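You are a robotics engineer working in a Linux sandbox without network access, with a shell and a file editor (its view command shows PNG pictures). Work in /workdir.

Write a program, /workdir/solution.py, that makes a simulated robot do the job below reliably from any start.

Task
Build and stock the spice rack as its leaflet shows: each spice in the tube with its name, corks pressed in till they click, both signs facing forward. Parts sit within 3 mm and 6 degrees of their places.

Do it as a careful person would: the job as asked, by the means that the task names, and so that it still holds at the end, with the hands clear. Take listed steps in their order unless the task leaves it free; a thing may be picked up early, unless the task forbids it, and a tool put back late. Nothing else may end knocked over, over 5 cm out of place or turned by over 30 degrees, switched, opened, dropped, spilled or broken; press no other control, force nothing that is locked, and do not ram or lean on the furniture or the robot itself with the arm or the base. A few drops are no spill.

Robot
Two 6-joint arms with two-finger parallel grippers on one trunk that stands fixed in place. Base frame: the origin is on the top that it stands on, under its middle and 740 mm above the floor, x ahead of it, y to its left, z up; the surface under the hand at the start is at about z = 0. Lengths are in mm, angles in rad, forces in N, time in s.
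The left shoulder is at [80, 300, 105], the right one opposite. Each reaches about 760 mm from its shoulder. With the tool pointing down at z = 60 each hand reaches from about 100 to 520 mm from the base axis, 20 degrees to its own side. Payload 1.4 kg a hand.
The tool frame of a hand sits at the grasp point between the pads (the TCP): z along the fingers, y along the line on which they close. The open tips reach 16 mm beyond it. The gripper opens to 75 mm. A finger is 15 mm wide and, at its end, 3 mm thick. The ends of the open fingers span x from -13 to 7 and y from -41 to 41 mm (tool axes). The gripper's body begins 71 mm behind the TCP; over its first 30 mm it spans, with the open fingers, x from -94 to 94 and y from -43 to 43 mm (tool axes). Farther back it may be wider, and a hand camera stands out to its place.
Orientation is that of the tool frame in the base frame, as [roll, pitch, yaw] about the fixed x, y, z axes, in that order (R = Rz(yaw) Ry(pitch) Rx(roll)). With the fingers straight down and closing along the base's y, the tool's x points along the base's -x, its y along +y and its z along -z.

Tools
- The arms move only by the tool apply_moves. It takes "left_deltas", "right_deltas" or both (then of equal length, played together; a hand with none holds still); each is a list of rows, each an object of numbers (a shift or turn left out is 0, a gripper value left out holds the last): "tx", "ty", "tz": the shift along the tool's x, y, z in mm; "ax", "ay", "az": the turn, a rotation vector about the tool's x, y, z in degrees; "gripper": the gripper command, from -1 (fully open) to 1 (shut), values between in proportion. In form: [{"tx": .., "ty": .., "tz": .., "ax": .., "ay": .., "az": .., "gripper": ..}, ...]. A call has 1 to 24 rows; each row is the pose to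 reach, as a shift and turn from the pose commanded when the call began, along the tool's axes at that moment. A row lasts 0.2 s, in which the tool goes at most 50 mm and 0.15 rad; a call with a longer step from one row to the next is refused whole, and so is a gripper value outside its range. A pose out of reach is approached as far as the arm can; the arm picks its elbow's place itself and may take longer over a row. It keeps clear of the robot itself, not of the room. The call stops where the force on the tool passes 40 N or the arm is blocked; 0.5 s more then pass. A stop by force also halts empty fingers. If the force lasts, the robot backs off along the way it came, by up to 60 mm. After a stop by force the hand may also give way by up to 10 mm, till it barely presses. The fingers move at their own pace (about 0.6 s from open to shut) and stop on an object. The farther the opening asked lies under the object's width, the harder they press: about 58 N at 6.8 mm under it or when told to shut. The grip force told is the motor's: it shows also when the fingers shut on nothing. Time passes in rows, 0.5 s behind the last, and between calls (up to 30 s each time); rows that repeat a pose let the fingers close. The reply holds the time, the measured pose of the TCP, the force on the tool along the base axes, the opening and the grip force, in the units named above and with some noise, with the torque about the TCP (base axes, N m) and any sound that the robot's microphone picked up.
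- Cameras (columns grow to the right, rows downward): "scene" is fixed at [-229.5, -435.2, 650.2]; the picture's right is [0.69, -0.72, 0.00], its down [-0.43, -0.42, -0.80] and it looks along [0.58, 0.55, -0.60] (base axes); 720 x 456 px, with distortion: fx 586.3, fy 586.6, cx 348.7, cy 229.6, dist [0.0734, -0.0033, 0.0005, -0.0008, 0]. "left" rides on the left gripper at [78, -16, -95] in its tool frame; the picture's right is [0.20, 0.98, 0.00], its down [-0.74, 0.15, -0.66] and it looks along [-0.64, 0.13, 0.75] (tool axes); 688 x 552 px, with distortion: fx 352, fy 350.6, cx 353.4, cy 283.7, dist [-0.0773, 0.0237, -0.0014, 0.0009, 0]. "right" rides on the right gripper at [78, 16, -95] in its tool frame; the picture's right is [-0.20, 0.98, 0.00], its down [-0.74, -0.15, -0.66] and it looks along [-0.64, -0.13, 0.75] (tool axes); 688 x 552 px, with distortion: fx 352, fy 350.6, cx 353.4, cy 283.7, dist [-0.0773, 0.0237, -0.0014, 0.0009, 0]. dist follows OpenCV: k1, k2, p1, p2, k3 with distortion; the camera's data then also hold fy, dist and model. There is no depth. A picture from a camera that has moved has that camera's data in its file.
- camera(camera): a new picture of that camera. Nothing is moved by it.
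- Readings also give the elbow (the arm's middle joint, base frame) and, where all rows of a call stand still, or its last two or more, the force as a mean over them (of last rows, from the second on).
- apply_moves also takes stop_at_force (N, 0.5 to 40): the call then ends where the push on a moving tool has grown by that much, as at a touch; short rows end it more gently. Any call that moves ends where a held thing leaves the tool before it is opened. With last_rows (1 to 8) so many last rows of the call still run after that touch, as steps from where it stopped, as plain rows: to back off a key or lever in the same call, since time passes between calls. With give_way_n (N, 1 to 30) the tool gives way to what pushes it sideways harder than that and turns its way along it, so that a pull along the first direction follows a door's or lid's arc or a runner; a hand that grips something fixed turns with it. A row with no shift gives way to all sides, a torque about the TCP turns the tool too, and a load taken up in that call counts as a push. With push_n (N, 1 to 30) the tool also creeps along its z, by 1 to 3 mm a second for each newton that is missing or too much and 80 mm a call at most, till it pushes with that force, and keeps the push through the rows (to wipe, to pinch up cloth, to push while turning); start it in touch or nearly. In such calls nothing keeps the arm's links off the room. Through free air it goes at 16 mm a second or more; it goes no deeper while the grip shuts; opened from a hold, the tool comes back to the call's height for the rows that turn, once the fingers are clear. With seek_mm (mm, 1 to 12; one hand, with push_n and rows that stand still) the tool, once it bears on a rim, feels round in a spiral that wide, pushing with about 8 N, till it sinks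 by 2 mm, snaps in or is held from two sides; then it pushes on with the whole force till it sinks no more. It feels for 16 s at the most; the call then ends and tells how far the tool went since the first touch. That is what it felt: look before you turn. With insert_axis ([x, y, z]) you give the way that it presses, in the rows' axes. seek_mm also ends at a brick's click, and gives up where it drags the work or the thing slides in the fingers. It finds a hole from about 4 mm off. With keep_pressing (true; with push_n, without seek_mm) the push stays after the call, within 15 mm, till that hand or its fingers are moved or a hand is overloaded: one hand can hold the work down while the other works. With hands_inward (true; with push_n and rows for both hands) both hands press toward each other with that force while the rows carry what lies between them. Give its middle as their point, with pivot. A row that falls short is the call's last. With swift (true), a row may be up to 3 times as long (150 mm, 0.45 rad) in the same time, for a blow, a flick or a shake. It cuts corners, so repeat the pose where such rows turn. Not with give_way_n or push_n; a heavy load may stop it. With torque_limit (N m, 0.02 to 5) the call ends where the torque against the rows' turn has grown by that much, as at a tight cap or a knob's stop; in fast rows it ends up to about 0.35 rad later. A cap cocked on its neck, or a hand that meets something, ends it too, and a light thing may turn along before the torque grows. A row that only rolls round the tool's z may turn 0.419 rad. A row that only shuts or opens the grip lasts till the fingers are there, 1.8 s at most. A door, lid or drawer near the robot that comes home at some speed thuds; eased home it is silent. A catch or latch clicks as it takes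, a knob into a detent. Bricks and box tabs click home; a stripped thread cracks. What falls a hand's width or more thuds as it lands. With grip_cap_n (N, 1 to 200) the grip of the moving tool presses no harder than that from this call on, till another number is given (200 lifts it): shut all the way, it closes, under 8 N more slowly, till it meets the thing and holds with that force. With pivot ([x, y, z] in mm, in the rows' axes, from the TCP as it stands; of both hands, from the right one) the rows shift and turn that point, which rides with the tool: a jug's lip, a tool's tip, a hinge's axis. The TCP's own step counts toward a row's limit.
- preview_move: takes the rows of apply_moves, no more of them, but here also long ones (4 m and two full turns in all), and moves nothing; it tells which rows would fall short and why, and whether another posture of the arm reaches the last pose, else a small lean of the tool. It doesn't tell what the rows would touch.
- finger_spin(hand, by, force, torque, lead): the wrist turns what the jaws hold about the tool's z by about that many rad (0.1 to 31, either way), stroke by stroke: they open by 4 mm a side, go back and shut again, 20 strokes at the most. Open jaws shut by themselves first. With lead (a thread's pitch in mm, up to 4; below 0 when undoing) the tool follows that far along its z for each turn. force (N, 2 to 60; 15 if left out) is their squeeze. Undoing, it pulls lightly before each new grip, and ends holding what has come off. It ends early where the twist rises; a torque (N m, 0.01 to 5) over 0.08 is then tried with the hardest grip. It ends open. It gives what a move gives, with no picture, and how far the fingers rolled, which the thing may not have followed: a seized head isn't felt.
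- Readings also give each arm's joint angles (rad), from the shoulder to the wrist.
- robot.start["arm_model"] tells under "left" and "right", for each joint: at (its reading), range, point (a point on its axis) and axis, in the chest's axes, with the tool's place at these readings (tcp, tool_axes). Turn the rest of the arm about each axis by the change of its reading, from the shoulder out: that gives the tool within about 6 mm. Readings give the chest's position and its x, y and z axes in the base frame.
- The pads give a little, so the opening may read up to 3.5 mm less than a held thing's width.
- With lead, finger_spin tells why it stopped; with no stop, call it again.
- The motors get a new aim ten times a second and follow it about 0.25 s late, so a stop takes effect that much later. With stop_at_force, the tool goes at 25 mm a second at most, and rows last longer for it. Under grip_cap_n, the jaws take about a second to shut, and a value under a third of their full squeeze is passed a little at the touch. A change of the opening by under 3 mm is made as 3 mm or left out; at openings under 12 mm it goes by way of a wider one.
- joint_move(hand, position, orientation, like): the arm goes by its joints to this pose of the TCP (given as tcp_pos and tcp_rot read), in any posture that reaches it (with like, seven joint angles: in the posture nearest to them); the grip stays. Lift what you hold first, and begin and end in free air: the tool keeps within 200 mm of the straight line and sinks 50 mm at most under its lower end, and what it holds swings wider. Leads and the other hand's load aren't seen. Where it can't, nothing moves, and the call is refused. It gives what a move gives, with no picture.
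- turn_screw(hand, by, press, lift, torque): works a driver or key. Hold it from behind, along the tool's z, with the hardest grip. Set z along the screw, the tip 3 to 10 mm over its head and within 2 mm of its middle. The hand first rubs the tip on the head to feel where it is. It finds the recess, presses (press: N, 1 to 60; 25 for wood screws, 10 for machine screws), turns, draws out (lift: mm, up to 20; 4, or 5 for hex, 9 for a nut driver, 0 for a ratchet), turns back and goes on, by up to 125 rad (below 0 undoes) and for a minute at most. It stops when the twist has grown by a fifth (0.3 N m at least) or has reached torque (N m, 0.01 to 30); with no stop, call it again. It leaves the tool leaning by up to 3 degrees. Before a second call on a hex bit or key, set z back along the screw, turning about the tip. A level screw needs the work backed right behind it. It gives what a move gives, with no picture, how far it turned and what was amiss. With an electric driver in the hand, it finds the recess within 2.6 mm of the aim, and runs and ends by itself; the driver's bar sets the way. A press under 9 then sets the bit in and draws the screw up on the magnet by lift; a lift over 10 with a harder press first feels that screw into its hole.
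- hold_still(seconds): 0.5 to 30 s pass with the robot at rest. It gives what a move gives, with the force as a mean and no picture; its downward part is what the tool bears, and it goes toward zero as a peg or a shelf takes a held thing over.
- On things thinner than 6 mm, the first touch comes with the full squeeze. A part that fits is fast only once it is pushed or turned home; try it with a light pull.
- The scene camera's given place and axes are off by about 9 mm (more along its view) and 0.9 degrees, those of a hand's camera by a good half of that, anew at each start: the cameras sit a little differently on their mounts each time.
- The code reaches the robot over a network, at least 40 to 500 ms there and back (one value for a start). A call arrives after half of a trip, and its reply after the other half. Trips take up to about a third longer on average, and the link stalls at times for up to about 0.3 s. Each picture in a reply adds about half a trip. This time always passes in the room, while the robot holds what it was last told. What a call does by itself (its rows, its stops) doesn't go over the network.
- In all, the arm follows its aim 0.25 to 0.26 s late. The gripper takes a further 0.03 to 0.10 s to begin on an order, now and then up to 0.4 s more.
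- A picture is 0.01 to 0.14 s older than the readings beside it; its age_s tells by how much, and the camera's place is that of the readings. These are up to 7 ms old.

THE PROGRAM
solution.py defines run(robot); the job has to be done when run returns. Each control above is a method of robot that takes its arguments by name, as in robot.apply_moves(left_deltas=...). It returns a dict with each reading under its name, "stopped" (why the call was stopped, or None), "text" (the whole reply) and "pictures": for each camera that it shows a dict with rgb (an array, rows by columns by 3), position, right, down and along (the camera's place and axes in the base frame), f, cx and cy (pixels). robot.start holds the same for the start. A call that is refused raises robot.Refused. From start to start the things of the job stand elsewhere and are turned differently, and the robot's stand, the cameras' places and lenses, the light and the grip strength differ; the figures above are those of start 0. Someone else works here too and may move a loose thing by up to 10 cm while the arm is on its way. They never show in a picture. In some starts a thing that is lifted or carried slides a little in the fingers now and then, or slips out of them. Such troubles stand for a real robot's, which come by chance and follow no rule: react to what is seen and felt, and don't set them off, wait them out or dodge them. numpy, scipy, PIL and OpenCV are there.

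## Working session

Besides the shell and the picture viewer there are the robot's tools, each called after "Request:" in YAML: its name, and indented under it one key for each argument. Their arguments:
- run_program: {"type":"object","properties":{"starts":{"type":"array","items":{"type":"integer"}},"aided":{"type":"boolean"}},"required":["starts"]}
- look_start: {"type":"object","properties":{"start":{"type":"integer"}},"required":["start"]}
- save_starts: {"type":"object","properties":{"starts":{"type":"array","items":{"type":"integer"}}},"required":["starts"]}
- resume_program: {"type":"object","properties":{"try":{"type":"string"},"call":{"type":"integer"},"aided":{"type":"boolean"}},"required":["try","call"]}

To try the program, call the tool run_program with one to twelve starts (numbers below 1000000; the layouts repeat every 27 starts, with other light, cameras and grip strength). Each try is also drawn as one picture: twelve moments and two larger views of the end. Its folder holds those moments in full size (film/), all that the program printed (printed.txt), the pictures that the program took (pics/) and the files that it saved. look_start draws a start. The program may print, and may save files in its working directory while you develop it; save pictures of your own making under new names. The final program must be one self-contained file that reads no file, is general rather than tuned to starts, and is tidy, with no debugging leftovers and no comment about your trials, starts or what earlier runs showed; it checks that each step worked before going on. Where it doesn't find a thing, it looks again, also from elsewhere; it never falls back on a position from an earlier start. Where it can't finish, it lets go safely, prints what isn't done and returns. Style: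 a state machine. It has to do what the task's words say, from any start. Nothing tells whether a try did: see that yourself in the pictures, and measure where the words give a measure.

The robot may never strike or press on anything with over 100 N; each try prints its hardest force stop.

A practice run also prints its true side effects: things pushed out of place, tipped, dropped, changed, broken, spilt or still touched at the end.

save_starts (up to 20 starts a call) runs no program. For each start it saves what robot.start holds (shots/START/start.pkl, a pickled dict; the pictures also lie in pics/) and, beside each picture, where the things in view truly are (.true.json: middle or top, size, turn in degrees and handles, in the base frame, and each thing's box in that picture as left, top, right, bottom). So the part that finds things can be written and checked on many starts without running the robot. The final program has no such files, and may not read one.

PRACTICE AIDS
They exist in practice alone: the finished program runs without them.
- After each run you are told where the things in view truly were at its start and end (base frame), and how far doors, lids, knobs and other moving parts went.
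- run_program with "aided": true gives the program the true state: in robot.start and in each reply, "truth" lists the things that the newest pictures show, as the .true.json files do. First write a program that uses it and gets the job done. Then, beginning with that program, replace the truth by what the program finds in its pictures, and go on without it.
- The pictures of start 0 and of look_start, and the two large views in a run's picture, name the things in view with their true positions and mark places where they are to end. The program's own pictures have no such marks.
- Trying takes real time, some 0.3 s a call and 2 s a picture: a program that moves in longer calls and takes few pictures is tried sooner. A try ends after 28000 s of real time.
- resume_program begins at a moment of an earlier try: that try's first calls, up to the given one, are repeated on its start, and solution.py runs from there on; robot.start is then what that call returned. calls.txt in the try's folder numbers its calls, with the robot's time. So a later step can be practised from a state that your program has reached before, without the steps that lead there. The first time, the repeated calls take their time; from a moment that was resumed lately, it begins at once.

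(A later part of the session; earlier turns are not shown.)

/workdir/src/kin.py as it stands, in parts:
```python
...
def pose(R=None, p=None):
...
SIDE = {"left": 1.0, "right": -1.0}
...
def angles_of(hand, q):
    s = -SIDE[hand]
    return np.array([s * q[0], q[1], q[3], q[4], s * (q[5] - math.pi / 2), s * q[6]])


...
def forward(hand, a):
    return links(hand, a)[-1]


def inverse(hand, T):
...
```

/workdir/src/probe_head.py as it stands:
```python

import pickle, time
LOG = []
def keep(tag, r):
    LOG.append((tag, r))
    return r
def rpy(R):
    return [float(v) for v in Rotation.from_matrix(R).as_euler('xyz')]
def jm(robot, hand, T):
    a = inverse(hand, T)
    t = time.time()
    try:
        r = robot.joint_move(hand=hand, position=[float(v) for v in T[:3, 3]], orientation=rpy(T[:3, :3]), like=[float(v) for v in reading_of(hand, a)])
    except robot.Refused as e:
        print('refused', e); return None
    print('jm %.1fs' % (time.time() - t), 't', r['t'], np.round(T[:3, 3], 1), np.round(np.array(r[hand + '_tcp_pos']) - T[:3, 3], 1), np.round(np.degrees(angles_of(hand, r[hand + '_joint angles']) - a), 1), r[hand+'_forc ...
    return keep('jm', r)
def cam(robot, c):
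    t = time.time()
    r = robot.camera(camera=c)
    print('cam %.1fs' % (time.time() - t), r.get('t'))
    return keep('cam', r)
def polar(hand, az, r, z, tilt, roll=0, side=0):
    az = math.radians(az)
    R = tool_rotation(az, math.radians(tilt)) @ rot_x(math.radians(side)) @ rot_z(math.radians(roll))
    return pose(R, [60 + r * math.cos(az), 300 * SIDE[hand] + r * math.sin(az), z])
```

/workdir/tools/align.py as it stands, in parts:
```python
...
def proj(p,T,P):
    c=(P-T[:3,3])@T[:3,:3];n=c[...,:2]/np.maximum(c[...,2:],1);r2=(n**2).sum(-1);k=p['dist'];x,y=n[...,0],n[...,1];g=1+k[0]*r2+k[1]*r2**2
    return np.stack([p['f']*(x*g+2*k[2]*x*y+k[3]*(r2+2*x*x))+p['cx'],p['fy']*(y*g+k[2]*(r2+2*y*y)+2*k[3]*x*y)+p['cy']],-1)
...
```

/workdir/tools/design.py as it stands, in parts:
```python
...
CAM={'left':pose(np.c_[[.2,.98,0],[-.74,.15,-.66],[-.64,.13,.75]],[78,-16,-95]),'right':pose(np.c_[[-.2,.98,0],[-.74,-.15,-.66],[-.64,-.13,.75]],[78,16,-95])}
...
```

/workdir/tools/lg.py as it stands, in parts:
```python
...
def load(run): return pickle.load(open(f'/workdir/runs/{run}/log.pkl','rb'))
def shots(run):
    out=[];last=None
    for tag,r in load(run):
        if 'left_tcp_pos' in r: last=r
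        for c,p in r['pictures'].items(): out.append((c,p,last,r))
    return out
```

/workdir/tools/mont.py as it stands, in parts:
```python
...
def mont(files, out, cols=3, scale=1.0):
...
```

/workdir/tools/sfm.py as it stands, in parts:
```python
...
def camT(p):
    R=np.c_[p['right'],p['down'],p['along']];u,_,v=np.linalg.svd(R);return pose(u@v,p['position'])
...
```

```bash
cd /workdir
python3 - <<'EOF'
import sys,warnings; warnings.simplefilter('ignore'); sys.path.insert(0,'tools')
from align import *
S=shots('006_start11')
print([(i,s[0][0],s[2]['left_finger_gap']) for i,s in enumerate(S[:10])])
ims=[]
for i in [3,5,7,4,6,8]:
    g=S[i][1]['rgb'][200:,:].astype(float)/255
    ims.append(Image.fromarray((255*g**0.5).astype(np.uint8)))
mont(ims,'view/a.png',3,0.95)
import json
d={}
for tag,r in load('006_start0'):
    for t in r.get('truth',[]) or []: d[t['name']]=t
for k,t in d.items(): print(k,t['centre'],t['size'],t['yaw'],[x for x in t if x not in('name','centre','size','yaw','tilt','foot_top_z','box')])
EOF
```

```text
[(0, 's', 75.0), (1, 'r', 75.0), (2, 'l', 75.0), (3, 'l', 75.0), (4, 'r', 75.0), (5, 'l', 38.0), (6, 'r', 38.0), (7, 'l', 8.0), (8, 'r', 8.0), (9, 'l', 8.0)]
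rack base [405.0, 62.0, 11.0] [216.0, 92.0, 22.0] -81.0 []
top rail [188.0, 114.0, 6.0] [216.0, 48.0, 12.0] 159.0 []
rack upright [346.0, -171.0, 42.0] [12.0, 46.0, 71.0] -82.0 []
red-labelled tube [369.0, 361.0, 53.0] [28.0, 28.0, 105.0] 61.0 []
long cinnamon bark [436.0, 243.0, 45.0] [12.0, 12.0, 80.0] -89.0 []
blue-labelled tube [435.0, 303.0, 58.0] [28.0, 28.0, 105.0] -89.0 []
vanilla pod bundle [346.0, 242.0, 47.0] [12.0, 12.0, 84.0] -89.0 []
green-labelled tube [124.0, 221.0, 53.0] [28.0, 28.0, 105.0] -127.0 []
lemongrass stalk [256.0, 241.0, 47.0] [12.0, 12.0, 84.0] -89.0 []
header sign [416.0, -133.0, 90.0] [100.0, 3.0, 170.0] -82.0 []
price sign [276.0, -152.0, 23.0] [60.0, 3.0, 36.0] -82.0 []
cork stopper [144.0, -56.0, 13.0] [30.0, 30.0, 25.0] -90.0 []
iron bridge [410.0, -315.0, 27.0] [132.0, 24.0, 8.0] -90.0 []
catch drawer [265.0, -375.0, 20.0] [58.0, 106.0, 40.0] -90.0 []Traceback (most recent call last):
  File "<stdin>", line 14, in <module>
KeyError: 'size'
```

View /workdir/view/a.png

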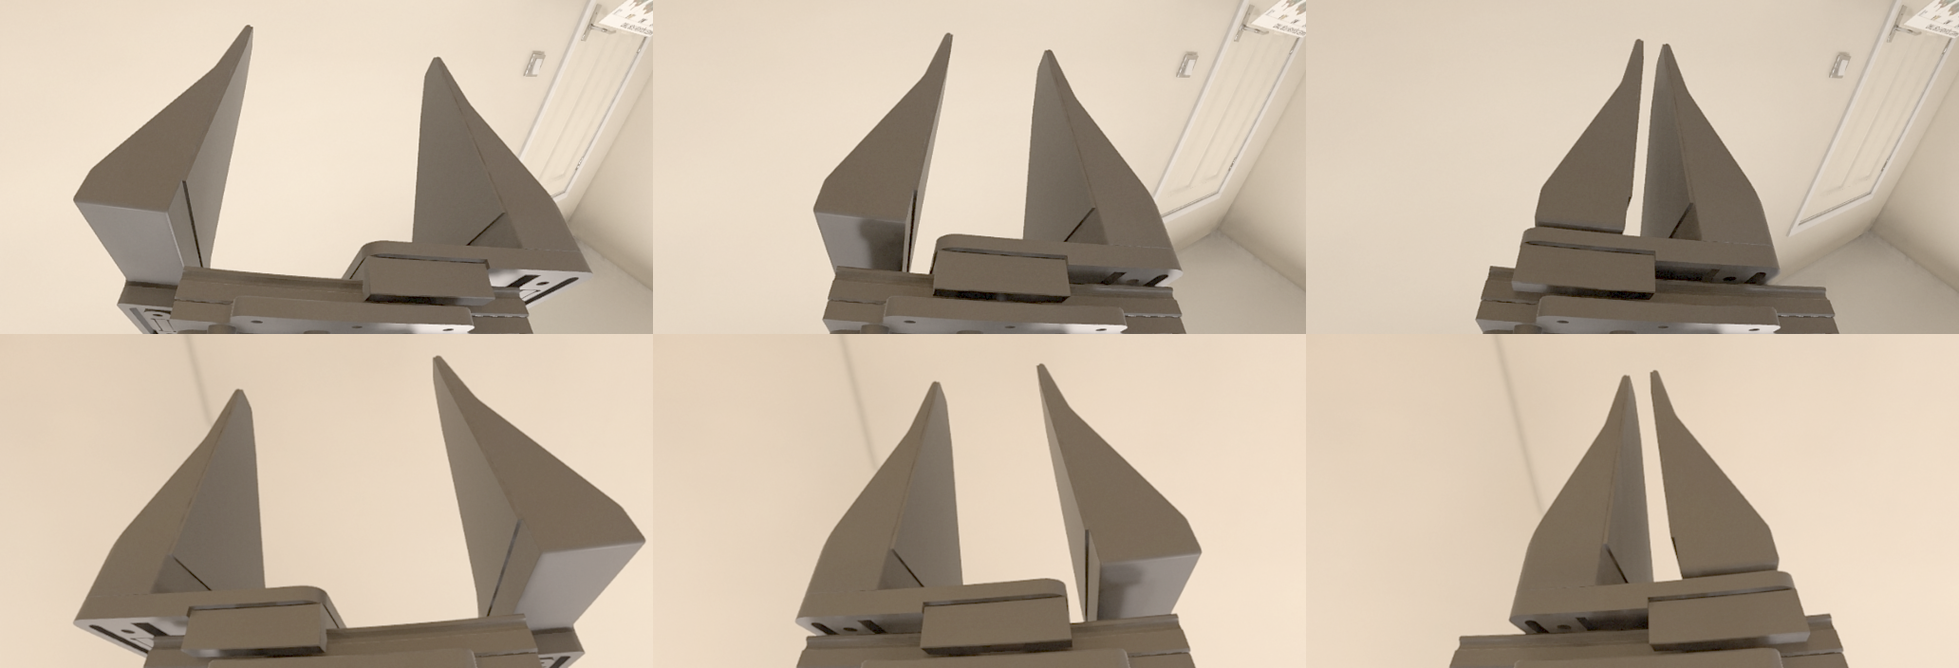

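```bash
cd /workdir; cat > tools/fing.py <<'EOF'
from design import *
import glob
from scipy.ndimage import map_coordinates
def nominal(s):
    h=s[0];r=s[2];return np.linalg.inv(pose(Rotation.from_euler('xyz',r[h+'_tcp_rot']).as_matrix(), r[h+'_tcp_pos']))@camT(s[1])
runs=sorted(r.split('/')[1] for r in glob.glob('runs/006_*'))
D=[];NM={'left':[],'right':[]}
for run in runs:
    S=shots(run)
    for h in SIDE:
        D.append((run,h,[(s[1],s[2][h+'_finger_gap']) for s in S[3:9] if s[0]==h]))
        NM[h]+= [T2v(nominal(s)) for s in S[9:] if s[0]==h]
for h in SIDE: print(h,np.round(np.mean(NM[h],0),5).tolist(),np.std(NM[h],0)*[1,1,1,57,57,57]); CAM[h]=v2T(np.mean(NM[h],0))
p=[d for d in D if d[0]=='006_start11' and d[1]=='left'][0][2][0][0]
def tri(a,b):
    f=lambda X:np.r_[proj(p,CAM['left'],X*[1,-1,1]-[0,37.5,0])-(np.array(a)/.95+[0,200]),proj(p,CAM['left'],X+[0,37.5,0])-(np.array(b)/.95+[0,200])]
    return least_squares(f,[0,0,0]).x
V0=np.array([tri((247,26),(439,58)),tri((222,66),(470,105)),tri((92,168),(556,198)),tri((253,28),(432,60)),tri((250,45),(425,75)),tri((213,240),(414,238))])
print(V0)
SEG=[(0,1),(1,2),(4,5),(0,3),(3,4)]
def samples(V,h,gap):
    out=[]
    for s in (-1,1):
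        for k,(i,j) in enumerate(SEG):
            if k in (2,4) and (gap<30 or (gap<60 and s*SIDE[h]<0)): continue
            n=[8,20,20,1,3][k];t=(np.linspace(.15,.85,n) if n>1 else np.array([.5]))[:,None]
            P=V[i]*(1-t)+V[j]*t;d=(V[j]-V[i])/np.linalg.norm(V[j]-V[i])
            out.append(np.c_[(P+[0,gap/2,0])*[1,s,1],np.tile(d*[1,s,1],(n,1))])
    return np.vstack(out)
def search(p,T,E,R):
    uv=proj(p,T,E[:,:3]);t=proj(p,T,E[:,:3]+.1*E[:,3:])-uv;t/=np.linalg.norm(t,axis=1)[:,None];n=t[:,::-1]*[1,-1]
    d=np.arange(-R,R+.01,.25);g=p['g'];pr=map_coordinates(g,(uv[:,None]+d[None,:,None]*n[:,None])[...,::-1].transpose(2,0,1),order=1,mode='nearest')
    gr=abs(pr[:,4:]-pr[:,:-4]);dd=d[2:-2];k=gr.argmax(1);w=np.maximum(gr-.6*gr.max(1)[:,None],0)*(abs(dd[None]-dd[k][:,None])<3);off=(w*dd).sum(1)/(w.sum(1)+1e-9)
    return uv+off[:,None]*n,n,gr.max(1)>8
for d in D:
    for p,g in d[2]: p['g']=cv2.GaussianBlur(cv2.cvtColor(p['rgb'],cv2.COLOR_RGB2GRAY).astype(np.float32),(0,0),.7)
from scipy.optimize import minimize
X=np.zeros((len(D),6));V=V0.copy();PR=np.array([4,4,4,.012,.012,.012])
for k,(run,h,pics) in enumerate(D):
    dts=[]
    for p,g in pics:
        m=(p['g']<0.55*np.median(p['g'][:200])).astype(np.uint8);dts.append(cv2.distanceTransform(m,2,5)+cv2.distanceTransform(1-m,2,5))
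    def f(x):
        return np.r_[np.concatenate([map_coordinates(dt,proj(p,CAM[h]@v2T(x*PR),samples(V,h,g)[:,:3]).T[::-1],order=1,mode='nearest') for dt,(p,g) in zip(dts,pics)]),x]
    X[k]=min((least_squares(f,x0,diff_step=None,loss='soft_l1') for x0 in np.r_[np.zeros((1,6)),np.random.randn(5,6)]),key=lambda r:r.cost).x*PR
for R in [8,5,3,3]:
    obs=[[search(p,CAM[h]@v2T(X[k]),samples(V,h,g),R) for p,g in pics] for k,(run,h,pics) in enumerate(D)]
    def f(x):
        V=x[:18].reshape(6,3);X=x[18:].reshape(-1,6);out=[]
        for k,(run,h,pics) in enumerate(D):
            for (p,g),(q,n,okk) in zip(pics,obs[k]): out.append(((proj(p,CAM[h]@v2T(X[k]*PR),samples(V,h,g)[:,:3])-q)*n).sum(1)*okk)
        return np.r_[np.concatenate(out),X.ravel()*.3,(V-V0).ravel()*.02]
    r=least_squares(f,np.r_[V.ravel(),(X/PR).ravel()],loss='cauchy',f_scale=.4,max_nfev=8);V=r.x[:18].reshape(6,3);X=r.x[18:].reshape(-1,6)*PR
    print(R,np.median(abs(r.fun)),np.percentile(abs(r.fun),95))
print(V);print(X.std(0)*[1,1,1,57,57,57]);print((X*[1,1,1,57,57,57])[[i for i,d in enumerate(D) if d[0] in('006_start0','006_start13') and d[1]=='left']])
pickle.dump((V,X,[d[:2] for d in D]),open('view/fing.pkl','wb'))
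EOF
time python3 tools/fing.py
```

```text
left [77.83658, -16.30383, -95.53417, -0.59962, -0.48806, 1.30406] [0.54 0.51 0.39 0.14 0.14 0.16]
right [78.10269, 16.0865, -95.04345, -0.515, -0.63234, 1.69004] [0.57 0.67 0.38 0.12 0.12 0.16]
[[ 17.03  -5.03  -4.76]
 [ 20.99  -3.78 -30.66]
 [ 11.18  17.59 -55.31]
 [ 15.66  -6.78  -3.94]
 [  7.56  -5.85  -2.44]
 [-30.13  -4.74 -50.01]]
8 2.537089494261819 9.339186218952705
5 0.3179197711203997 4.63832732835045
3 0.0 2.478751354734206
3 0.0 2.61741453183904
[[ 16.37  -3.86  -5.04]
 [ 21.2   -2.33 -28.88]
 [ 10.93  18.45 -54.49]
 [ 15.39  -4.22  -4.56]
 [  7.92  -5.36  -2.94]
 [-31.39  -3.48 -48.97]]
[2.92 2.62 5.48 0.6  0.95 0.41]
[[ 1.47 -0.23 -8.31 -1.27 -0.86 -0.01]
 [ 2.42  2.33 -3.31 -0.2  -0.2  -0.18]]
real	1m0.842s
user	1m3.478s
sys	0m0.614s
```

```bash
cd /workdir; python3 - <<'EOF'
import re
s=open('tools/fing.py').read()
s=s.replace("        NM[h]+= [T2v(nominal(s)) for s in S[9:] if s[0]==h]\n","")
s=s.replace("for h in SIDE: print(h,np.round","""for i in range(27):
    st=pickle.load(open(f'shots/{i}/start.pkl','rb'))
    for h in SIDE: NM[h].append(T2v(nominal((h,st['pictures'][h],st))))
for h in SIDE: print(h,np.round""")
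a=s.index('def tri(');b=s.index('print(V0)')
s=s[:a]+'''OBS=[(0,-1,75,247,26),(0,1,75,439,58),(1,-1,75,222,66),(1,1,75,470,105),(2,-1,75,92,168),(2,1,75,556,198),(3,-1,75,252,28),(3,1,75,433,59),(4,1,75,425,75),(5,1,75,414,238),
(0,-1,38,946-653,34),(0,1,38,1050-653,51),(1,-1,38,927-653,76),(1,1,38,1073-653,98),(2,-1,38,826-653,178),(2,1,38,1151-653,196),(3,-1,38,952-653,35),(3,1,38,1044-653,51),(4,1,38,1037-653,66),(5,1,38,1024-653,234),
(0,-1,8,1637-1306,40),(0,1,8,1669-1306,45),(1,-1,8,1622-1306,86),(1,1,8,1688-1306,92),(2,-1,8,1541-1306,189),(2,1,8,1757-1306,195),(3,-1,8,1642-1306,40),(3,1,8,1663-1306,45),(4,1,8,1656-1306,60),(5,1,8,1645-1306,225)]
def f0(x):
    V=x[:18].reshape(6,3);T=CAM['left']@v2T(x[18:]*[4,4,4,.012,.012,.012])
    return np.r_[np.concatenate([proj(p,T,(V[i]+[0,g/2,0])*[1,s,1])-(np.array([u,v])/.95+[0,200]) for i,s,g,u,v in OBS]),x[18:]]
r=least_squares(f0,np.zeros(24));V0=r.x[:18].reshape(6,3);print(r.x[18:],abs(r.fun).max())
'''+s[b:]
s=s.replace("max_nfev=8","max_nfev=15,x_scale='jac'").replace("[8,5,3,3]","[10,6,4,3,3]").replace("loss='cauchy',f_scale=.4","loss='soft_l1' if R>3 else 'cauchy',f_scale=.4")
s=s.replace("print(V);","print(V);print([round(float(np.percentile(abs(a),85)),2) for a in np.array_split(r.fun[:-18-X.size],len(D))]);")
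open('tools/fing.py','w').write(s)
EOF
time python3 tools/fing.py
```

```text
left [77.81294, -16.11624, -95.56648, -0.59953, -0.48792, 1.30373] [0.4  0.28 0.51 0.05 0.07 0.07]
right [77.95272, 16.09713, -94.84304, -0.51481, -0.63251, 1.68974] [0.55 0.55 0.13 0.06 0.06 0.08]
[-2.03 -0.32 -0.28 -0.71  3.22  1.51] 7.925319139370458
[[  6.39   1.7   10.52]
 [  5.12   6.43 -13.87]
 [ -2.2   27.9  -48.22]
 [  5.66  -0.4   11.1 ]
 [ -3.36  -0.25  11.56]
 [-55.22   4.24 -35.56]]
10 0.27031679269566855 1.0002938155494803
6 0.08026173582242746 0.34882532731581367
4 0.07958924914957603 0.3220310179164788
3 0.07258260615695293 0.2810184263779104
3 0.07121769597847549 0.27554279717585695
[[  5.02   2.25  19.11]
 [  5.31   7.59 -11.94]
 [  5.39  20.66 -43.27]
 [  2.93   0.11  15.73]
 [ -8.57  -0.48  12.62]
 [-55.15   2.63 -38.46]]
[0.16, 0.16, 0.13, 0.15, 0.16, 0.12, 0.18, 0.17, 0.16, 0.14, 0.14, 0.17, 0.23, 0.23, 0.15, 0.17, 0.17, 0.14, 0.16, 0.15, 0.14, 0.16, 0.17, 0.14]
[3.31 2.65 5.73 0.27 0.32 0.35]
[[-0.96 -2.05 -9.29  0.14 -0.34  0.3 ]
 [ 0.09 -3.7   2.43 -0.57 -0.29 -0.25]]
real	3m7.201s
user	3m18.511s
sys	0m0.414s
```

```bash
cd /workdir
python3 - <<'EOF'
import sys,warnings; warnings.simplefilter('ignore'); sys.path.insert(0,'tools')
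from design import *
def tcp(r,h): return pose(Rotation.from_euler('xyz',r[h+'_tcp_rot']).as_matrix(), r[h+'_tcp_pos'])
for run in ['006_start0','006_start11','006_start21']:
    S=shots(run)
    for s in S[1:12]:
        h=s[0]
        if h=='scene': continue
        a=angles_of(h,s[2][h+'_joint angles'])
        print(run,h,T2v(np.linalg.inv(tcp(s[2],h))@camT(s[1]))*[1,1,1,57.3,57.3,57.3],T2v(np.linalg.inv(tcp(s[2],h))@forward(h,a))[:3])
EOF
```

```text
006_start0 right [ 77.78  15.36 -94.91 -29.48 -36.24  96.75] [-0.    0.17 -0.48]
006_start0 left [ 77.9  -15.57 -95.5  -34.35 -27.95  74.67] [0.36 0.41 0.08]
006_start0 left [ 77.07 -16.09 -95.34 -34.33 -27.95  74.73] [0.04 0.12 0.08]
006_start0 right [ 77.62  15.66 -94.69 -29.48 -36.23  96.86] [0.35 0.06 0.24]
006_start0 left [ 77.41 -16.17 -95.12 -34.39 -27.91  74.78] [-0.12  0.17 -0.31]
006_start0 right [ 77.43  15.77 -94.85 -29.45 -36.15  96.87] [0.01 0.2  0.  ]
006_start0 left [ 77.35 -16.04 -95.22 -34.34 -27.94  74.75] [0.58 0.31 0.14]
006_start0 right [ 77.49  15.78 -94.7  -29.43 -36.23  96.84] [0.58 0.28 0.22]
006_start0 left [ 78.36 -16.97 -95.26 -34.42 -27.9   74.47] [-0.23  0.1   0.23]
006_start0 left [ 77.26 -16.56 -95.4  -34.43 -28.03  74.65] [0.01 0.21 0.45]
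006_start11 right [ 77.24  15.36 -94.72 -29.63 -36.24  96.74] [-0.05  0.25  0.44]
006_start11 left [ 78.01 -15.76 -95.78 -34.38 -28.02  74.61] [ 0.1  -0.26  0.14]
006_start11 left [ 77.06 -16.03 -95.09 -34.5  -27.98  74.62] [-0.08 -0.49 -0.  ]
006_start11 right [ 77.57  15.82 -94.2  -29.58 -36.24  96.86] [ 0.39  0.26 -0.04]
006_start11 left [ 77.03 -15.53 -95.22 -34.45 -28.03  74.62] [-0.27  0.1  -0.04]
006_start11 right [ 77.54  15.76 -94.4  -29.56 -36.23  96.83] [ 0.15  0.   -0.24]
006_start11 left [ 77.02 -15.86 -95.32 -34.52 -27.95  74.63] [0.01 0.06 0.21]
006_start11 right [ 77.48  15.66 -94.03 -29.71 -36.23  96.86] [ 0.16  0.26 -0.01]
006_start11 left [ 77.12 -17.19 -95.71 -34.27 -27.49  74.6 ] [0.03 0.24 0.12]
006_start11 left [ 76.96 -17.11 -95.44 -34.13 -28.    74.77] [-0.05  0.43  0.14]
006_start21 right [ 78.46  16.19 -94.95 -29.49 -36.13  96.95] [-0.09 -0.4  -0.14]
006_start21 left [ 77.72 -16.37 -95.6  -34.38 -27.81  74.75] [-0.38  0.24 -0.03]
006_start21 left [ 77.22 -16.21 -94.76 -34.34 -28.    74.81] [0.05 0.09 0.55]
006_start21 right [ 78.32  16.22 -95.42 -29.35 -36.15  96.93] [ 0.02  0.25 -0.01]
006_start21 left [ 76.88 -16.36 -95.21 -34.42 -27.88  74.82] [-0.07  0.23  0.38]
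006_start21 right [ 78.34  16.09 -95.46 -29.41 -36.15  96.91] [0.34 0.08 0.3 ]
006_start21 left [ 76.92 -16.32 -95.3  -34.39 -27.9   74.83] [-0.14 -0.14  0.29]
006_start21 right [ 78.43  16.09 -95.42 -29.42 -36.14  96.91] [0.34 0.08 0.3 ]
006_start21 left [ 78.26 -16.23 -95.43 -34.34 -28.17  74.77] [-0.08 -0.02 -0.14]
006_start21 left [ 77.86 -16.61 -95.67 -34.55 -27.91  74.89] [-0.26  0.16 -0.11]
```

```bash
cd /workdir; cat > src/p4.py <<'EOF'
def tcp(r,h): return pose(Rotation.from_euler('xyz',r[h+'_tcp_rot']).as_matrix(), r[h+'_tcp_pos'])
def row(T0,T):
    D=np.linalg.inv(T0)@T; v=Rotation.from_matrix(D[:3,:3]).as_rotvec(degrees=True)
    return dict(zip(['tx','ty','tz','ax','ay','az'],map(float,[*D[:3,3],*v])))
def run(robot):
    keep('start', robot.start)
    rows={}
    for h in SIDE:
        T0=tcp(robot.start,h); w=T0[:2,3]-[60,300*SIDE[h]]; az=math.atan2(w[1],w[0]); out=np.array([math.cos(az),math.sin(az),0])
        rows[h+'_deltas']=[row(T0,pose(Rotation.from_rotvec(np.cross(out,[0,0,1])*math.radians(t)).as_matrix()@T0[:3,:3],T0[:3,3]+[0,0,z]-out*b)) for z,t,b in [(20,1,0),(45,6,0),(70,12,8),(95,18,25),(110,22,45)]]
    r=keep('mv',robot.apply_moves(**rows))
    jm(robot,'right',polar('right',-50,220,260,35))
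    C=polar('left',-35,380,150,22,30)
    LOG.append(('cmd',{'C':C,'pictures':{}}))
    jm(robot,'left',C)
    for i in range(3):
        cam(robot,'left'); keep('hold',robot.hold_still(seconds=0.5))
    def go(T,tag,n=1):
        nonlocal C
        r=robot.apply_moves(left_deltas=[row(C,T)]*n); C=T; r['C']=T; keep(tag,r); return r
    for ax in range(3):
        for sgn,n in [(1,8),(-1,14),(1,6)]:
            for i in range(n):
                T=C.copy(); T[ax,3]+=0.5*sgn; go(T,'step%d'%ax)
    keep('hold',robot.hold_still(seconds=2))
    for d in [(0,0,-30),(0,0,30),(0,30,0),(0,-30,0),(-30,0,0),(30,0,0)]:
        T=C.copy(); T[:3,3]+=d; go(T,'big'); cam(robot,'left'); keep('hold',robot.hold_still(seconds=0.5));keep('hold',robot.hold_still(seconds=2))
    jm(robot,'left',polar('left',0,240,250,30))
    jm(robot,'right',polar('right',68,200,260,50)); jm(robot,'right',polar('right',68,290,260,50))
    keep('mv',robot.apply_moves(right_deltas=[{'gripper':0.9}]))
    for g in (-1,0.9):
      keep('mv',robot.apply_moves(left_deltas=[{'gripper':g}]))
      for tilt in (30,70):
        for roll in [-110,-90,-45,0,45,90,110]:
            if g>0 and roll not in(-90,0,90): continue
            jm(robot, 'left', polar('left', -40, 290, 200 if tilt<50 else 280, tilt, roll)); keep('hold',robot.hold_still(seconds=0.5)); cam(robot,'right')
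    pickle.dump(LOG, open('log.pkl', 'wb'))
EOF
cat src/kin.py src/probe_head.py src/p4.py | sed 's/^    print(.jm.*$//; s/^    print(.cam.*$//' > solution.py
```

```text
(no output)
```

Request:
run_program:
  starts: [11]
  aided: true

```text
start 11: the program ran to its end; ended at 205 s after 184 calls; force stops 0; side effects: none; picture: runs/007_start11/film.png
truly, at the start (base frame, mm): rack base middle [415.0, 267.0, 11.0], turned -94.0 degrees; top rail middle [287.0, 293.0, 6.0], turned -88.0 degrees; rack upright middle [361.0, 93.0, 42.0], turned -89.0 degrees; rack upright middle [362.0, 37.0, 42.0], turned -89.0 degrees; red-labelled tube middle [503.0, 556.0, 53.0], turned -6.0 degrees; long cinnamon bark middle [427.0, 449.0, 45.0], turned -90.0 degrees; vanilla pod bundle middle [337.0, 449.0, 47.0], turned -90.0 degrees; green-labelled tube middle [221.0, 364.0, 53.0], turned 92.0 degrees; lemongrass stalk middle [247.0, 449.0, 47.0], turned -90.0 degrees; header sign middle [435.0, 67.0, 90.0], turned -89.0 degrees; price sign middle [294.0, 64.0, 23.0], turned -89.0 degrees; cork stopper middle [222.0, 28.0, 13.0], turned -83.0 degrees; cork stopper middle [110.0, -22.0, 13.0], turned -31.0 degrees; cork stopper middle [206.0, 209.0, 13.0], turned 18.0 degrees; walnut mill box middle [402.0, -310.0, 67.0], turned -90.0 degrees; napkin middle [128.0, 717.0, 17.0], its own corners [[145.0, 759.0, 1.0], [205.0, 731.0, 13.0], [173.0, 682.0, 10.0], [17.0, 743.0, 1.0]], 30% lying open
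truly, at the end (base frame, mm): rack base middle [415.0, 267.0, 11.0], turned -94.0 degrees; top rail middle [287.0, 293.0, 6.0], turned -88.0 degrees; rack upright middle [361.0, 93.0, 42.0], turned -89.0 degrees; rack upright middle [362.0, 37.0, 42.0], turned -89.0 degrees; red-labelled tube middle [503.0, 556.0, 53.0], turned -6.0 degrees; long cinnamon bark middle [427.0, 449.0, 45.0], turned -90.0 degrees; blue-labelled tube middle [109.0, 491.0, 53.0], turned -167.0 degrees; vanilla pod bundle middle [337.0, 449.0, 47.0], turned -90.0 degrees; green-labelled tube middle [221.0, 364.0, 53.0], turned 92.0 degrees; lemongrass stalk middle [247.0, 449.0, 47.0], turned -90.0 degrees; header sign middle [435.0, 67.0, 90.0], turned -89.0 degrees; price sign middle [294.0, 64.0, 23.0], turned -89.0 degrees; cork stopper middle [222.0, 28.0, 13.0], turned -83.0 degrees; cork stopper middle [110.0, -22.0, 13.0], turned -31.0 degrees; cork stopper middle [206.0, 209.0, 13.0], turned 18.0 degrees; copper hopper middle [292.0, -75.0, 23.0], turned -90.0 degrees
```

```bash
cd /workdir; python3 - <<'EOF'
import sys,warnings,glob; warnings.simplefilter('ignore'); sys.path.insert(0,'tools')
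from design import *
def tcp(r,h): return pose(Rotation.from_euler('xyz',r[h+'_tcp_rot']).as_matrix(), r[h+'_tcp_pos'])
run=sorted(glob.glob('runs/007*'))[0].split('/')[1]
L=load(run);C=None;last=None;line=[]
for tag,r in L:
    if 'C' in r: C=r['C']
    if C is None or tag=='cmd': continue
    if tag=='cam':
        if 'left' in r['pictures']: print('   cam',T2v(np.linalg.inv(tcp(last,'left'))@camT(r['pictures']['left']))*[1,1,1,57.3,57.3,57.3])
        else: break
        continue
    last=r;T=tcp(r,'left');e=T[:3,3]-C[:3,3]
    if abs(e).max()>30: break
    da=np.degrees(inverse('left',T)-inverse('left',C))
    if tag.startswith('step'):
        line.append('%.1f'%e[int(tag[4])])
        if len(line)==28: print(tag,' '.join(line),e,da,r['t']);line=[]
    else: print(tag,r['t'],e,da,r['left_force'])
EOF
```

```text
jm 5.4 [-0.98  0.36  1.1 ] [-0.01 -0.47  0.36 -0.17  0.11  0.09] [-3.8, 4.8, -2.5]
   cam [ 77.74 -15.74 -95.11 -34.42 -27.99  74.67]
hold 7.1 [-0.68  0.36  0.8 ] [ 0.07 -0.37  0.3  -0.14  0.24  0.16] [-0.4, 2.0, -0.9]
   cam [ 77.81 -16.07 -95.56 -34.53 -27.92  74.71]
hold 8.9 [-0.68  0.36  0.8 ] [ 0.07 -0.37  0.3  -0.14  0.24  0.16] [-1.7, 1.4, -0.5]
   cam [ 77.77 -15.99 -95.53 -34.53 -27.92  74.71]
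hold 10.7 [-0.68  0.36  0.8 ] [ 0.07 -0.37  0.3  -0.14  0.24  0.16] [-1.7, 1.3, -0.4]
step0 -1.2 -0.7 -0.7 -1.2 -1.3 -1.4 -1.0 -0.9 -0.6 0.0 0.1 0.2 0.9 1.3 0.8 1.3 1.4 1.2 1.7 1.6 1.4 1.4 0.9 0.5 0.0 -0.1 -0.7 -0.1 [-0.08 -0.14  0.4 ] [ 0.07 -0.15  0.12 -0.15  0.18 -0.1 ] 39.1
step1 -0.6 -0.9 -1.4 -1.6 -1.8 -2.2 -1.2 -1.7 -1.2 -0.8 -0.3 -0.6 -0.1 0.4 0.5 0.9 1.3 1.8 1.9 1.0 1.5 1.1 0.5 -0.3 -0.2 -0.7 -1.3 -0.5 [-0.08 -0.54 -1.3 ] [ 0.    0.12  0.12 -0.17  0.12 -0.23] 67.8
step2 -1.9 -2.3 -2.7 -0.9 -1.4 -1.6 -1.4 -1.7 -1.3 -0.8 -0.4 0.0 0.5 0.4 0.7 -0.1 -0.4 -1.6 -1.1 -0.7 -0.2 -1.7 -2.2 -2.6 -3.1 -3.6 -2.8 -3.3 [-0.58 -0.64 -3.3 ] [-0.1   0.15  0.52 -0.44  0.01 -0.29] 96.3
hold 99.2 [-0.58 -0.64 -3.1 ] [-0.09  0.14  0.48 -0.4   0.05 -0.18] [0.1, -0.1, -1.5]
big 100.2 [ 0.02 -0.54 -0.5 ] [-0.02  0.06  0.03 -0.13  0.05 -0.2 ] [7.0, -5.6, 3.4]
   cam [ 77.72 -15.81 -95.65 -34.36 -27.87  74.68]
hold 101.9 [ 0.02 -0.54 -1.  ] [ 0.    0.21 -0.06 -0.02  0.09 -0.22] [2.4, -1.5, 1.5]
hold 104.7 [-0.08 -0.44 -1.  ] [ 0.    0.17 -0.03 -0.03  0.09 -0.22] [2.0, -1.4, 0.5]
big 105.7 [-0.38  1.16 -2.6 ] [ 0.17 -0.15  0.73 -0.47  0.13 -0.12] [-3.5, 0.7, -4.1]
   cam [ 77.68 -16.08 -95.72 -34.45 -27.91  74.74]
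hold 107.4 [-0.58  0.86 -2.6 ] [ 0.12 -0.15  0.73 -0.47  0.14 -0.11] [0.3, -1.0, 0.0]
hold 110.2 [-0.48  0.86 -2.5 ] [ 0.13 -0.13  0.69 -0.44  0.14 -0.1 ] [-0.3, -1.0, -1.5]
big 111.2 [0.52 0.86 0.4 ] [ 0.12 -0.   -0.08  0.06 -0.1  -0.06] [1.8, -3.9, 3.1]
   cam [ 77.83 -16.26 -95.88 -34.46 -27.79  74.65]
hold 113.0 [0.42 1.06 0.2 ] [ 0.1   0.05 -0.11  0.14 -0.21 -0.16] [1.1, -2.0, 1.5]
hold 115.8 [0.42 1.06 0.2 ] [ 0.1   0.05 -0.11  0.14 -0.21 -0.16] [0.3, -1.1, 0.6]
big 116.8 [1.02 1.36 0.1 ] [ 0.35 -0.21  0.27 -0.27  0.28  0.27] [-4.4, 3.0, -3.2]
   cam [ 77.48 -16.55 -96.08 -34.59 -28.    74.69]
hold 118.5 [0.82 0.96 0.2 ] [ 0.31 -0.28  0.35 -0.38  0.32  0.21] [-1.3, 2.1, -1.1]
hold 121.4 [0.82 0.86 0.3 ] [ 0.29 -0.27  0.3  -0.35  0.31  0.19] [-1.0, 1.4, -1.1]
big 122.5 [ 2.32 -0.24 -1.4 ] [ 0.38  0.53 -0.33 -0.05  0.43  0.34] [6.5, -4.0, 3.4]
   cam [ 77.94 -16.04 -95.73 -34.39 -27.86  74.72]
hold 124.3 [ 2.22 -0.14 -1.8 ] [ 0.36  0.58 -0.32 -0.02  0.37  0.34] [1.7, -1.7, 1.0]
hold 127.1 [ 2.12 -0.14 -1.8 ] [ 0.35  0.57 -0.31 -0.02  0.37  0.33] [1.7, -0.6, 1.1]
big 128.1 [-0.28 -0.24 -0.4 ] [-0.07 -0.15  0.31 -0.31 -0.12 -0.32] [-1.6, 0.0, 1.4]
   cam [ 77.78 -16.13 -95.84 -34.56 -27.88  74.74]
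hold 129.9 [-0.28 -0.14 -0.2 ] [-0.11 -0.21  0.35 -0.35 -0.23 -0.35] [-1.6, 0.9, -0.7]
hold 132.7 [-0.18 -0.14 -0.2 ] [-0.1  -0.19  0.33 -0.35 -0.23 -0.34] [-1.7, 0.9, -0.2]
```

```bash
cd /workdir
mkdir -p lib; cat > lib/10_geometry.py <<'EOF'
"""Builds and stocks the spice rack, following the steps of its leaflet.

The arms first calibrate themselves from their own pictures. The parts are then found by colour and
by fitting their edges, and a state machine takes each of them through planning, picking, carrying,
fitting and checking. Lengths are in mm and angles in rad; a pose is a 4 x 4 matrix.
"""

import itertools
import math
from dataclasses import dataclass, field
from enum import Enum, auto

import cv2
import numpy as np
from scipy import ndimage
from scipy.spatial import ConvexHull, cKDTree
from scipy.spatial.transform import Rotation

# ---------------------------------------------------------------------------------------------
# Geometry
# ---------------------------------------------------------------------------------------------

DEG = math.pi / 180
X, Y, Z = np.eye(3)


def rot_x(a):
    c, s = math.cos(a), math.sin(a)
    return np.array([[1, 0, 0], [0, c, -s], [0, s, c]])


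def rot_y(a):
    c, s = math.cos(a), math.sin(a)
    return np.array([[c, 0, s], [0, 1, 0], [-s, 0, c]])


def rot_z(a):
    c, s = math.cos(a), math.sin(a)
    return np.array([[c, -s, 0], [s, c, 0], [0, 0, 1]])


def turn(vector):
    return cv2.Rodrigues(np.array(vector, float))[0]


def turn_vector(R):
    return Rotation.from_matrix(R).as_rotvec()


def pose(R=None, p=None):
    T = np.eye(4)
    if R is not None:
        T[:3, :3] = R
    if p is not None:
        T[:3, 3] = p
    return T


def inv(T):
    return pose(T[:3, :3].T, -T[:3, :3].T @ T[:3, 3])


def apply(T, points):
    return np.asarray(points) @ T[:3, :3].T + T[:3, 3]


def shifted(T, by):
    return pose(T[:3, :3], T[:3, 3] + by)


def twist(v):
    """The pose of six numbers: a shift and a rotation vector."""
    return pose(turn(v[3:6]), v[:3])


def untwist(T):
    return np.r_[T[:3, 3], turn_vector(T[:3, :3])]


def between(A, B, share):
    R = A[:3, :3] @ turn(share * turn_vector(A[:3, :3].T @ B[:3, :3]))
    return pose(R, A[:3, 3] + share * (B[:3, 3] - A[:3, 3]))


def norm(v):
    return np.linalg.norm(v, axis=-1)


def unit(v):
    v = np.asarray(v, float)
    return v / np.maximum(norm(v), 1e-9)[..., None]


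def angle_between(u, v):
    return math.acos(np.clip(unit(u) @ unit(v), -1, 1))


def cross_matrix(v):
    return np.cross(np.eye(3), v[..., None, :])


def grid(*axes):
    return np.stack(np.meshgrid(*axes, indexing="ij"), -1).reshape(-1, len(axes)).astype(float)


# ---------------------------------------------------------------------------------------------
# Kinematics
# ---------------------------------------------------------------------------------------------

SIDE = {"left": 1.0, "right": -1.0}
JOINT_LOW = np.array([-2.58, -1.535, 0.035, -1.535, -1.535, -2.059])
JOINT_HIGH = np.array([2.58, 2.059, 3.054, 1.535, 1.535, 2.059])
JOINT_AXIS = (2, 1, 1, 1, 0, 2)
UPPER_ARM = 264.0
FOREARM = np.array([-60.0, 0.0, 245.0])
WRIST = 74.0
TOOL = np.array([44.0, 0.0, 166.3])
LINK_MASSES = ((1, 1.47, (0, 0, 132)), (2, 0.98, (-55, 0, 121)), (3, 0.47, (0, 0, 55)),
               (4, 0.40, (20, 0, 5)), (5, 0.75, (5, 0, 85)))
FLEX = np.array([0, 0.035, 0.06, 0.2, 0.7, 0]) * DEG


def shoulder(hand):
    return np.array([60.0, 300.0 * SIDE[hand], 105.0])


def links(hand, q):
    """The frames of the six links, and last that of the tool."""
    steps = (pose(rot_z(q[0]), shoulder(hand)), pose(rot_y(q[1]), 20 * X), pose(rot_y(q[2]), UPPER_ARM * Z),
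             pose(rot_y(q[3]), FOREARM), pose(rot_x(q[4]), WRIST * Z), pose(rot_z(q[5])), pose(None, TOOL))
    return list(itertools.accumulate(steps, np.matmul))


def inverse(hand, T):
    """The elbow-up joint angles for a tool pose, or None if it is too far off."""
    w = T[:3, 3] - T[:3, :3] @ TOOL - shoulder(hand)
    swing = math.atan2(w[1], w[0])
    M = rot_z(-swing) @ T[:3, :3]
    pitch = math.atan2(M[0, 2], M[2, 2]) % (2 * math.pi)
    out = math.hypot(w[0], w[1]) - 20 - WRIST * math.sin(pitch)
    up = w[2] - WRIST * math.cos(pitch)
    fore = math.hypot(FOREARM[0], FOREARM[2])
    c = (out * out + up * up - UPPER_ARM ** 2 - fore ** 2) / (2 * UPPER_ARM * fore)
    if abs(c) > 1:
        return None
    bend = math.acos(c)
    lift = math.atan2(out, up) - math.atan2(fore * math.sin(bend), UPPER_ARM + fore * c)
    elbow = bend + math.atan2(-FOREARM[0], FOREARM[2])
    return np.array([swing, lift, elbow, pitch - lift - elbow, -math.asin(max(-1.0, min(1.0, M[1, 2]))),
                     math.atan2(M[1, 0], M[1, 1])])


def joint_room(q):
    return float(min((q - JOINT_LOW).min(), (JOINT_HIGH - q).min()))


def sag(hand, q):
    """How far each joint bends under the weight of the arm."""
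    frames = links(hand, q)
    torque = np.zeros(6)
    for link, mass, centre in LINK_MASSES:
        p = apply(frames[link], centre)
        for j in range(link + 1):
            lever, axis = p - frames[j][:3, 3], frames[j][:3, JOINT_AXIS[j]]
            torque[j] += 9.81e-3 * mass * (lever[0] * axis[1] - lever[1] * axis[0])
    return FLEX * torque


def polar_pose(hand, swing, out, height, tilt, roll=0, side=0):
    """A tool pose around an arm's own axis; the angles are in degrees."""
    R = rot_z(swing * DEG) @ rot_y(math.pi - tilt * DEG) @ rot_x(side * DEG) @ rot_z(roll * DEG)
    return pose(R, shoulder(hand) * [1, 1, 0] + rot_z(swing * DEG) @ [out, 0, height])


class Calibration:
    """What turns an arm's readings into the true poses of its tool and its camera."""

    def __init__(self, hand, told_mount):
        self.hand = hand
        self.told_mount = told_mount
        self.mount = told_mount
        self.offsets = np.zeros(6)

    def true_angles(self, q):
        return q + self.offsets + sag(self.hand, q)

    def motor_angles(self, q):
        return q - self.offsets - sag(self.hand, q)

    def tool(self, q):
        return links(self.hand, self.true_angles(q))[-1]

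    def camera(self, q):
        return self.tool(q) @ self.mount

EOF
python3 - <<'EOF'
import pickle,numpy as np
np.set_printoptions(precision=2,suppress=True)
V,X,D=pickle.load(open('/workdir/view/fing.pkl','rb'));print(V,X.mean(0)*[1,1,1,57,57,57])
EOF
python3 - <<'EOF'
import sys,warnings,glob; warnings.simplefilter('ignore'); sys.path.insert(0,'/workdir/tools')
from design import *
S=[s for s in shots('007_start11') if s[0]=='right'][1:]
print(len(S))
mont([Image.fromarray(s[1]['rgb'][::-1,::-1]) for s in S[1:12:2]],'/workdir/view/a.png',3,0.7)
EOF
```

```text
[[  5.02   2.25  19.11]
 [  5.31   7.59 -11.94]
 [  5.39  20.66 -43.27]
 [  2.93   0.11  15.73]
 [ -8.57  -0.48  12.62]
 [-55.15   2.63 -38.46]] [-0.74  0.06 -0.08 -0.01  0.09 -0.09]
20
```

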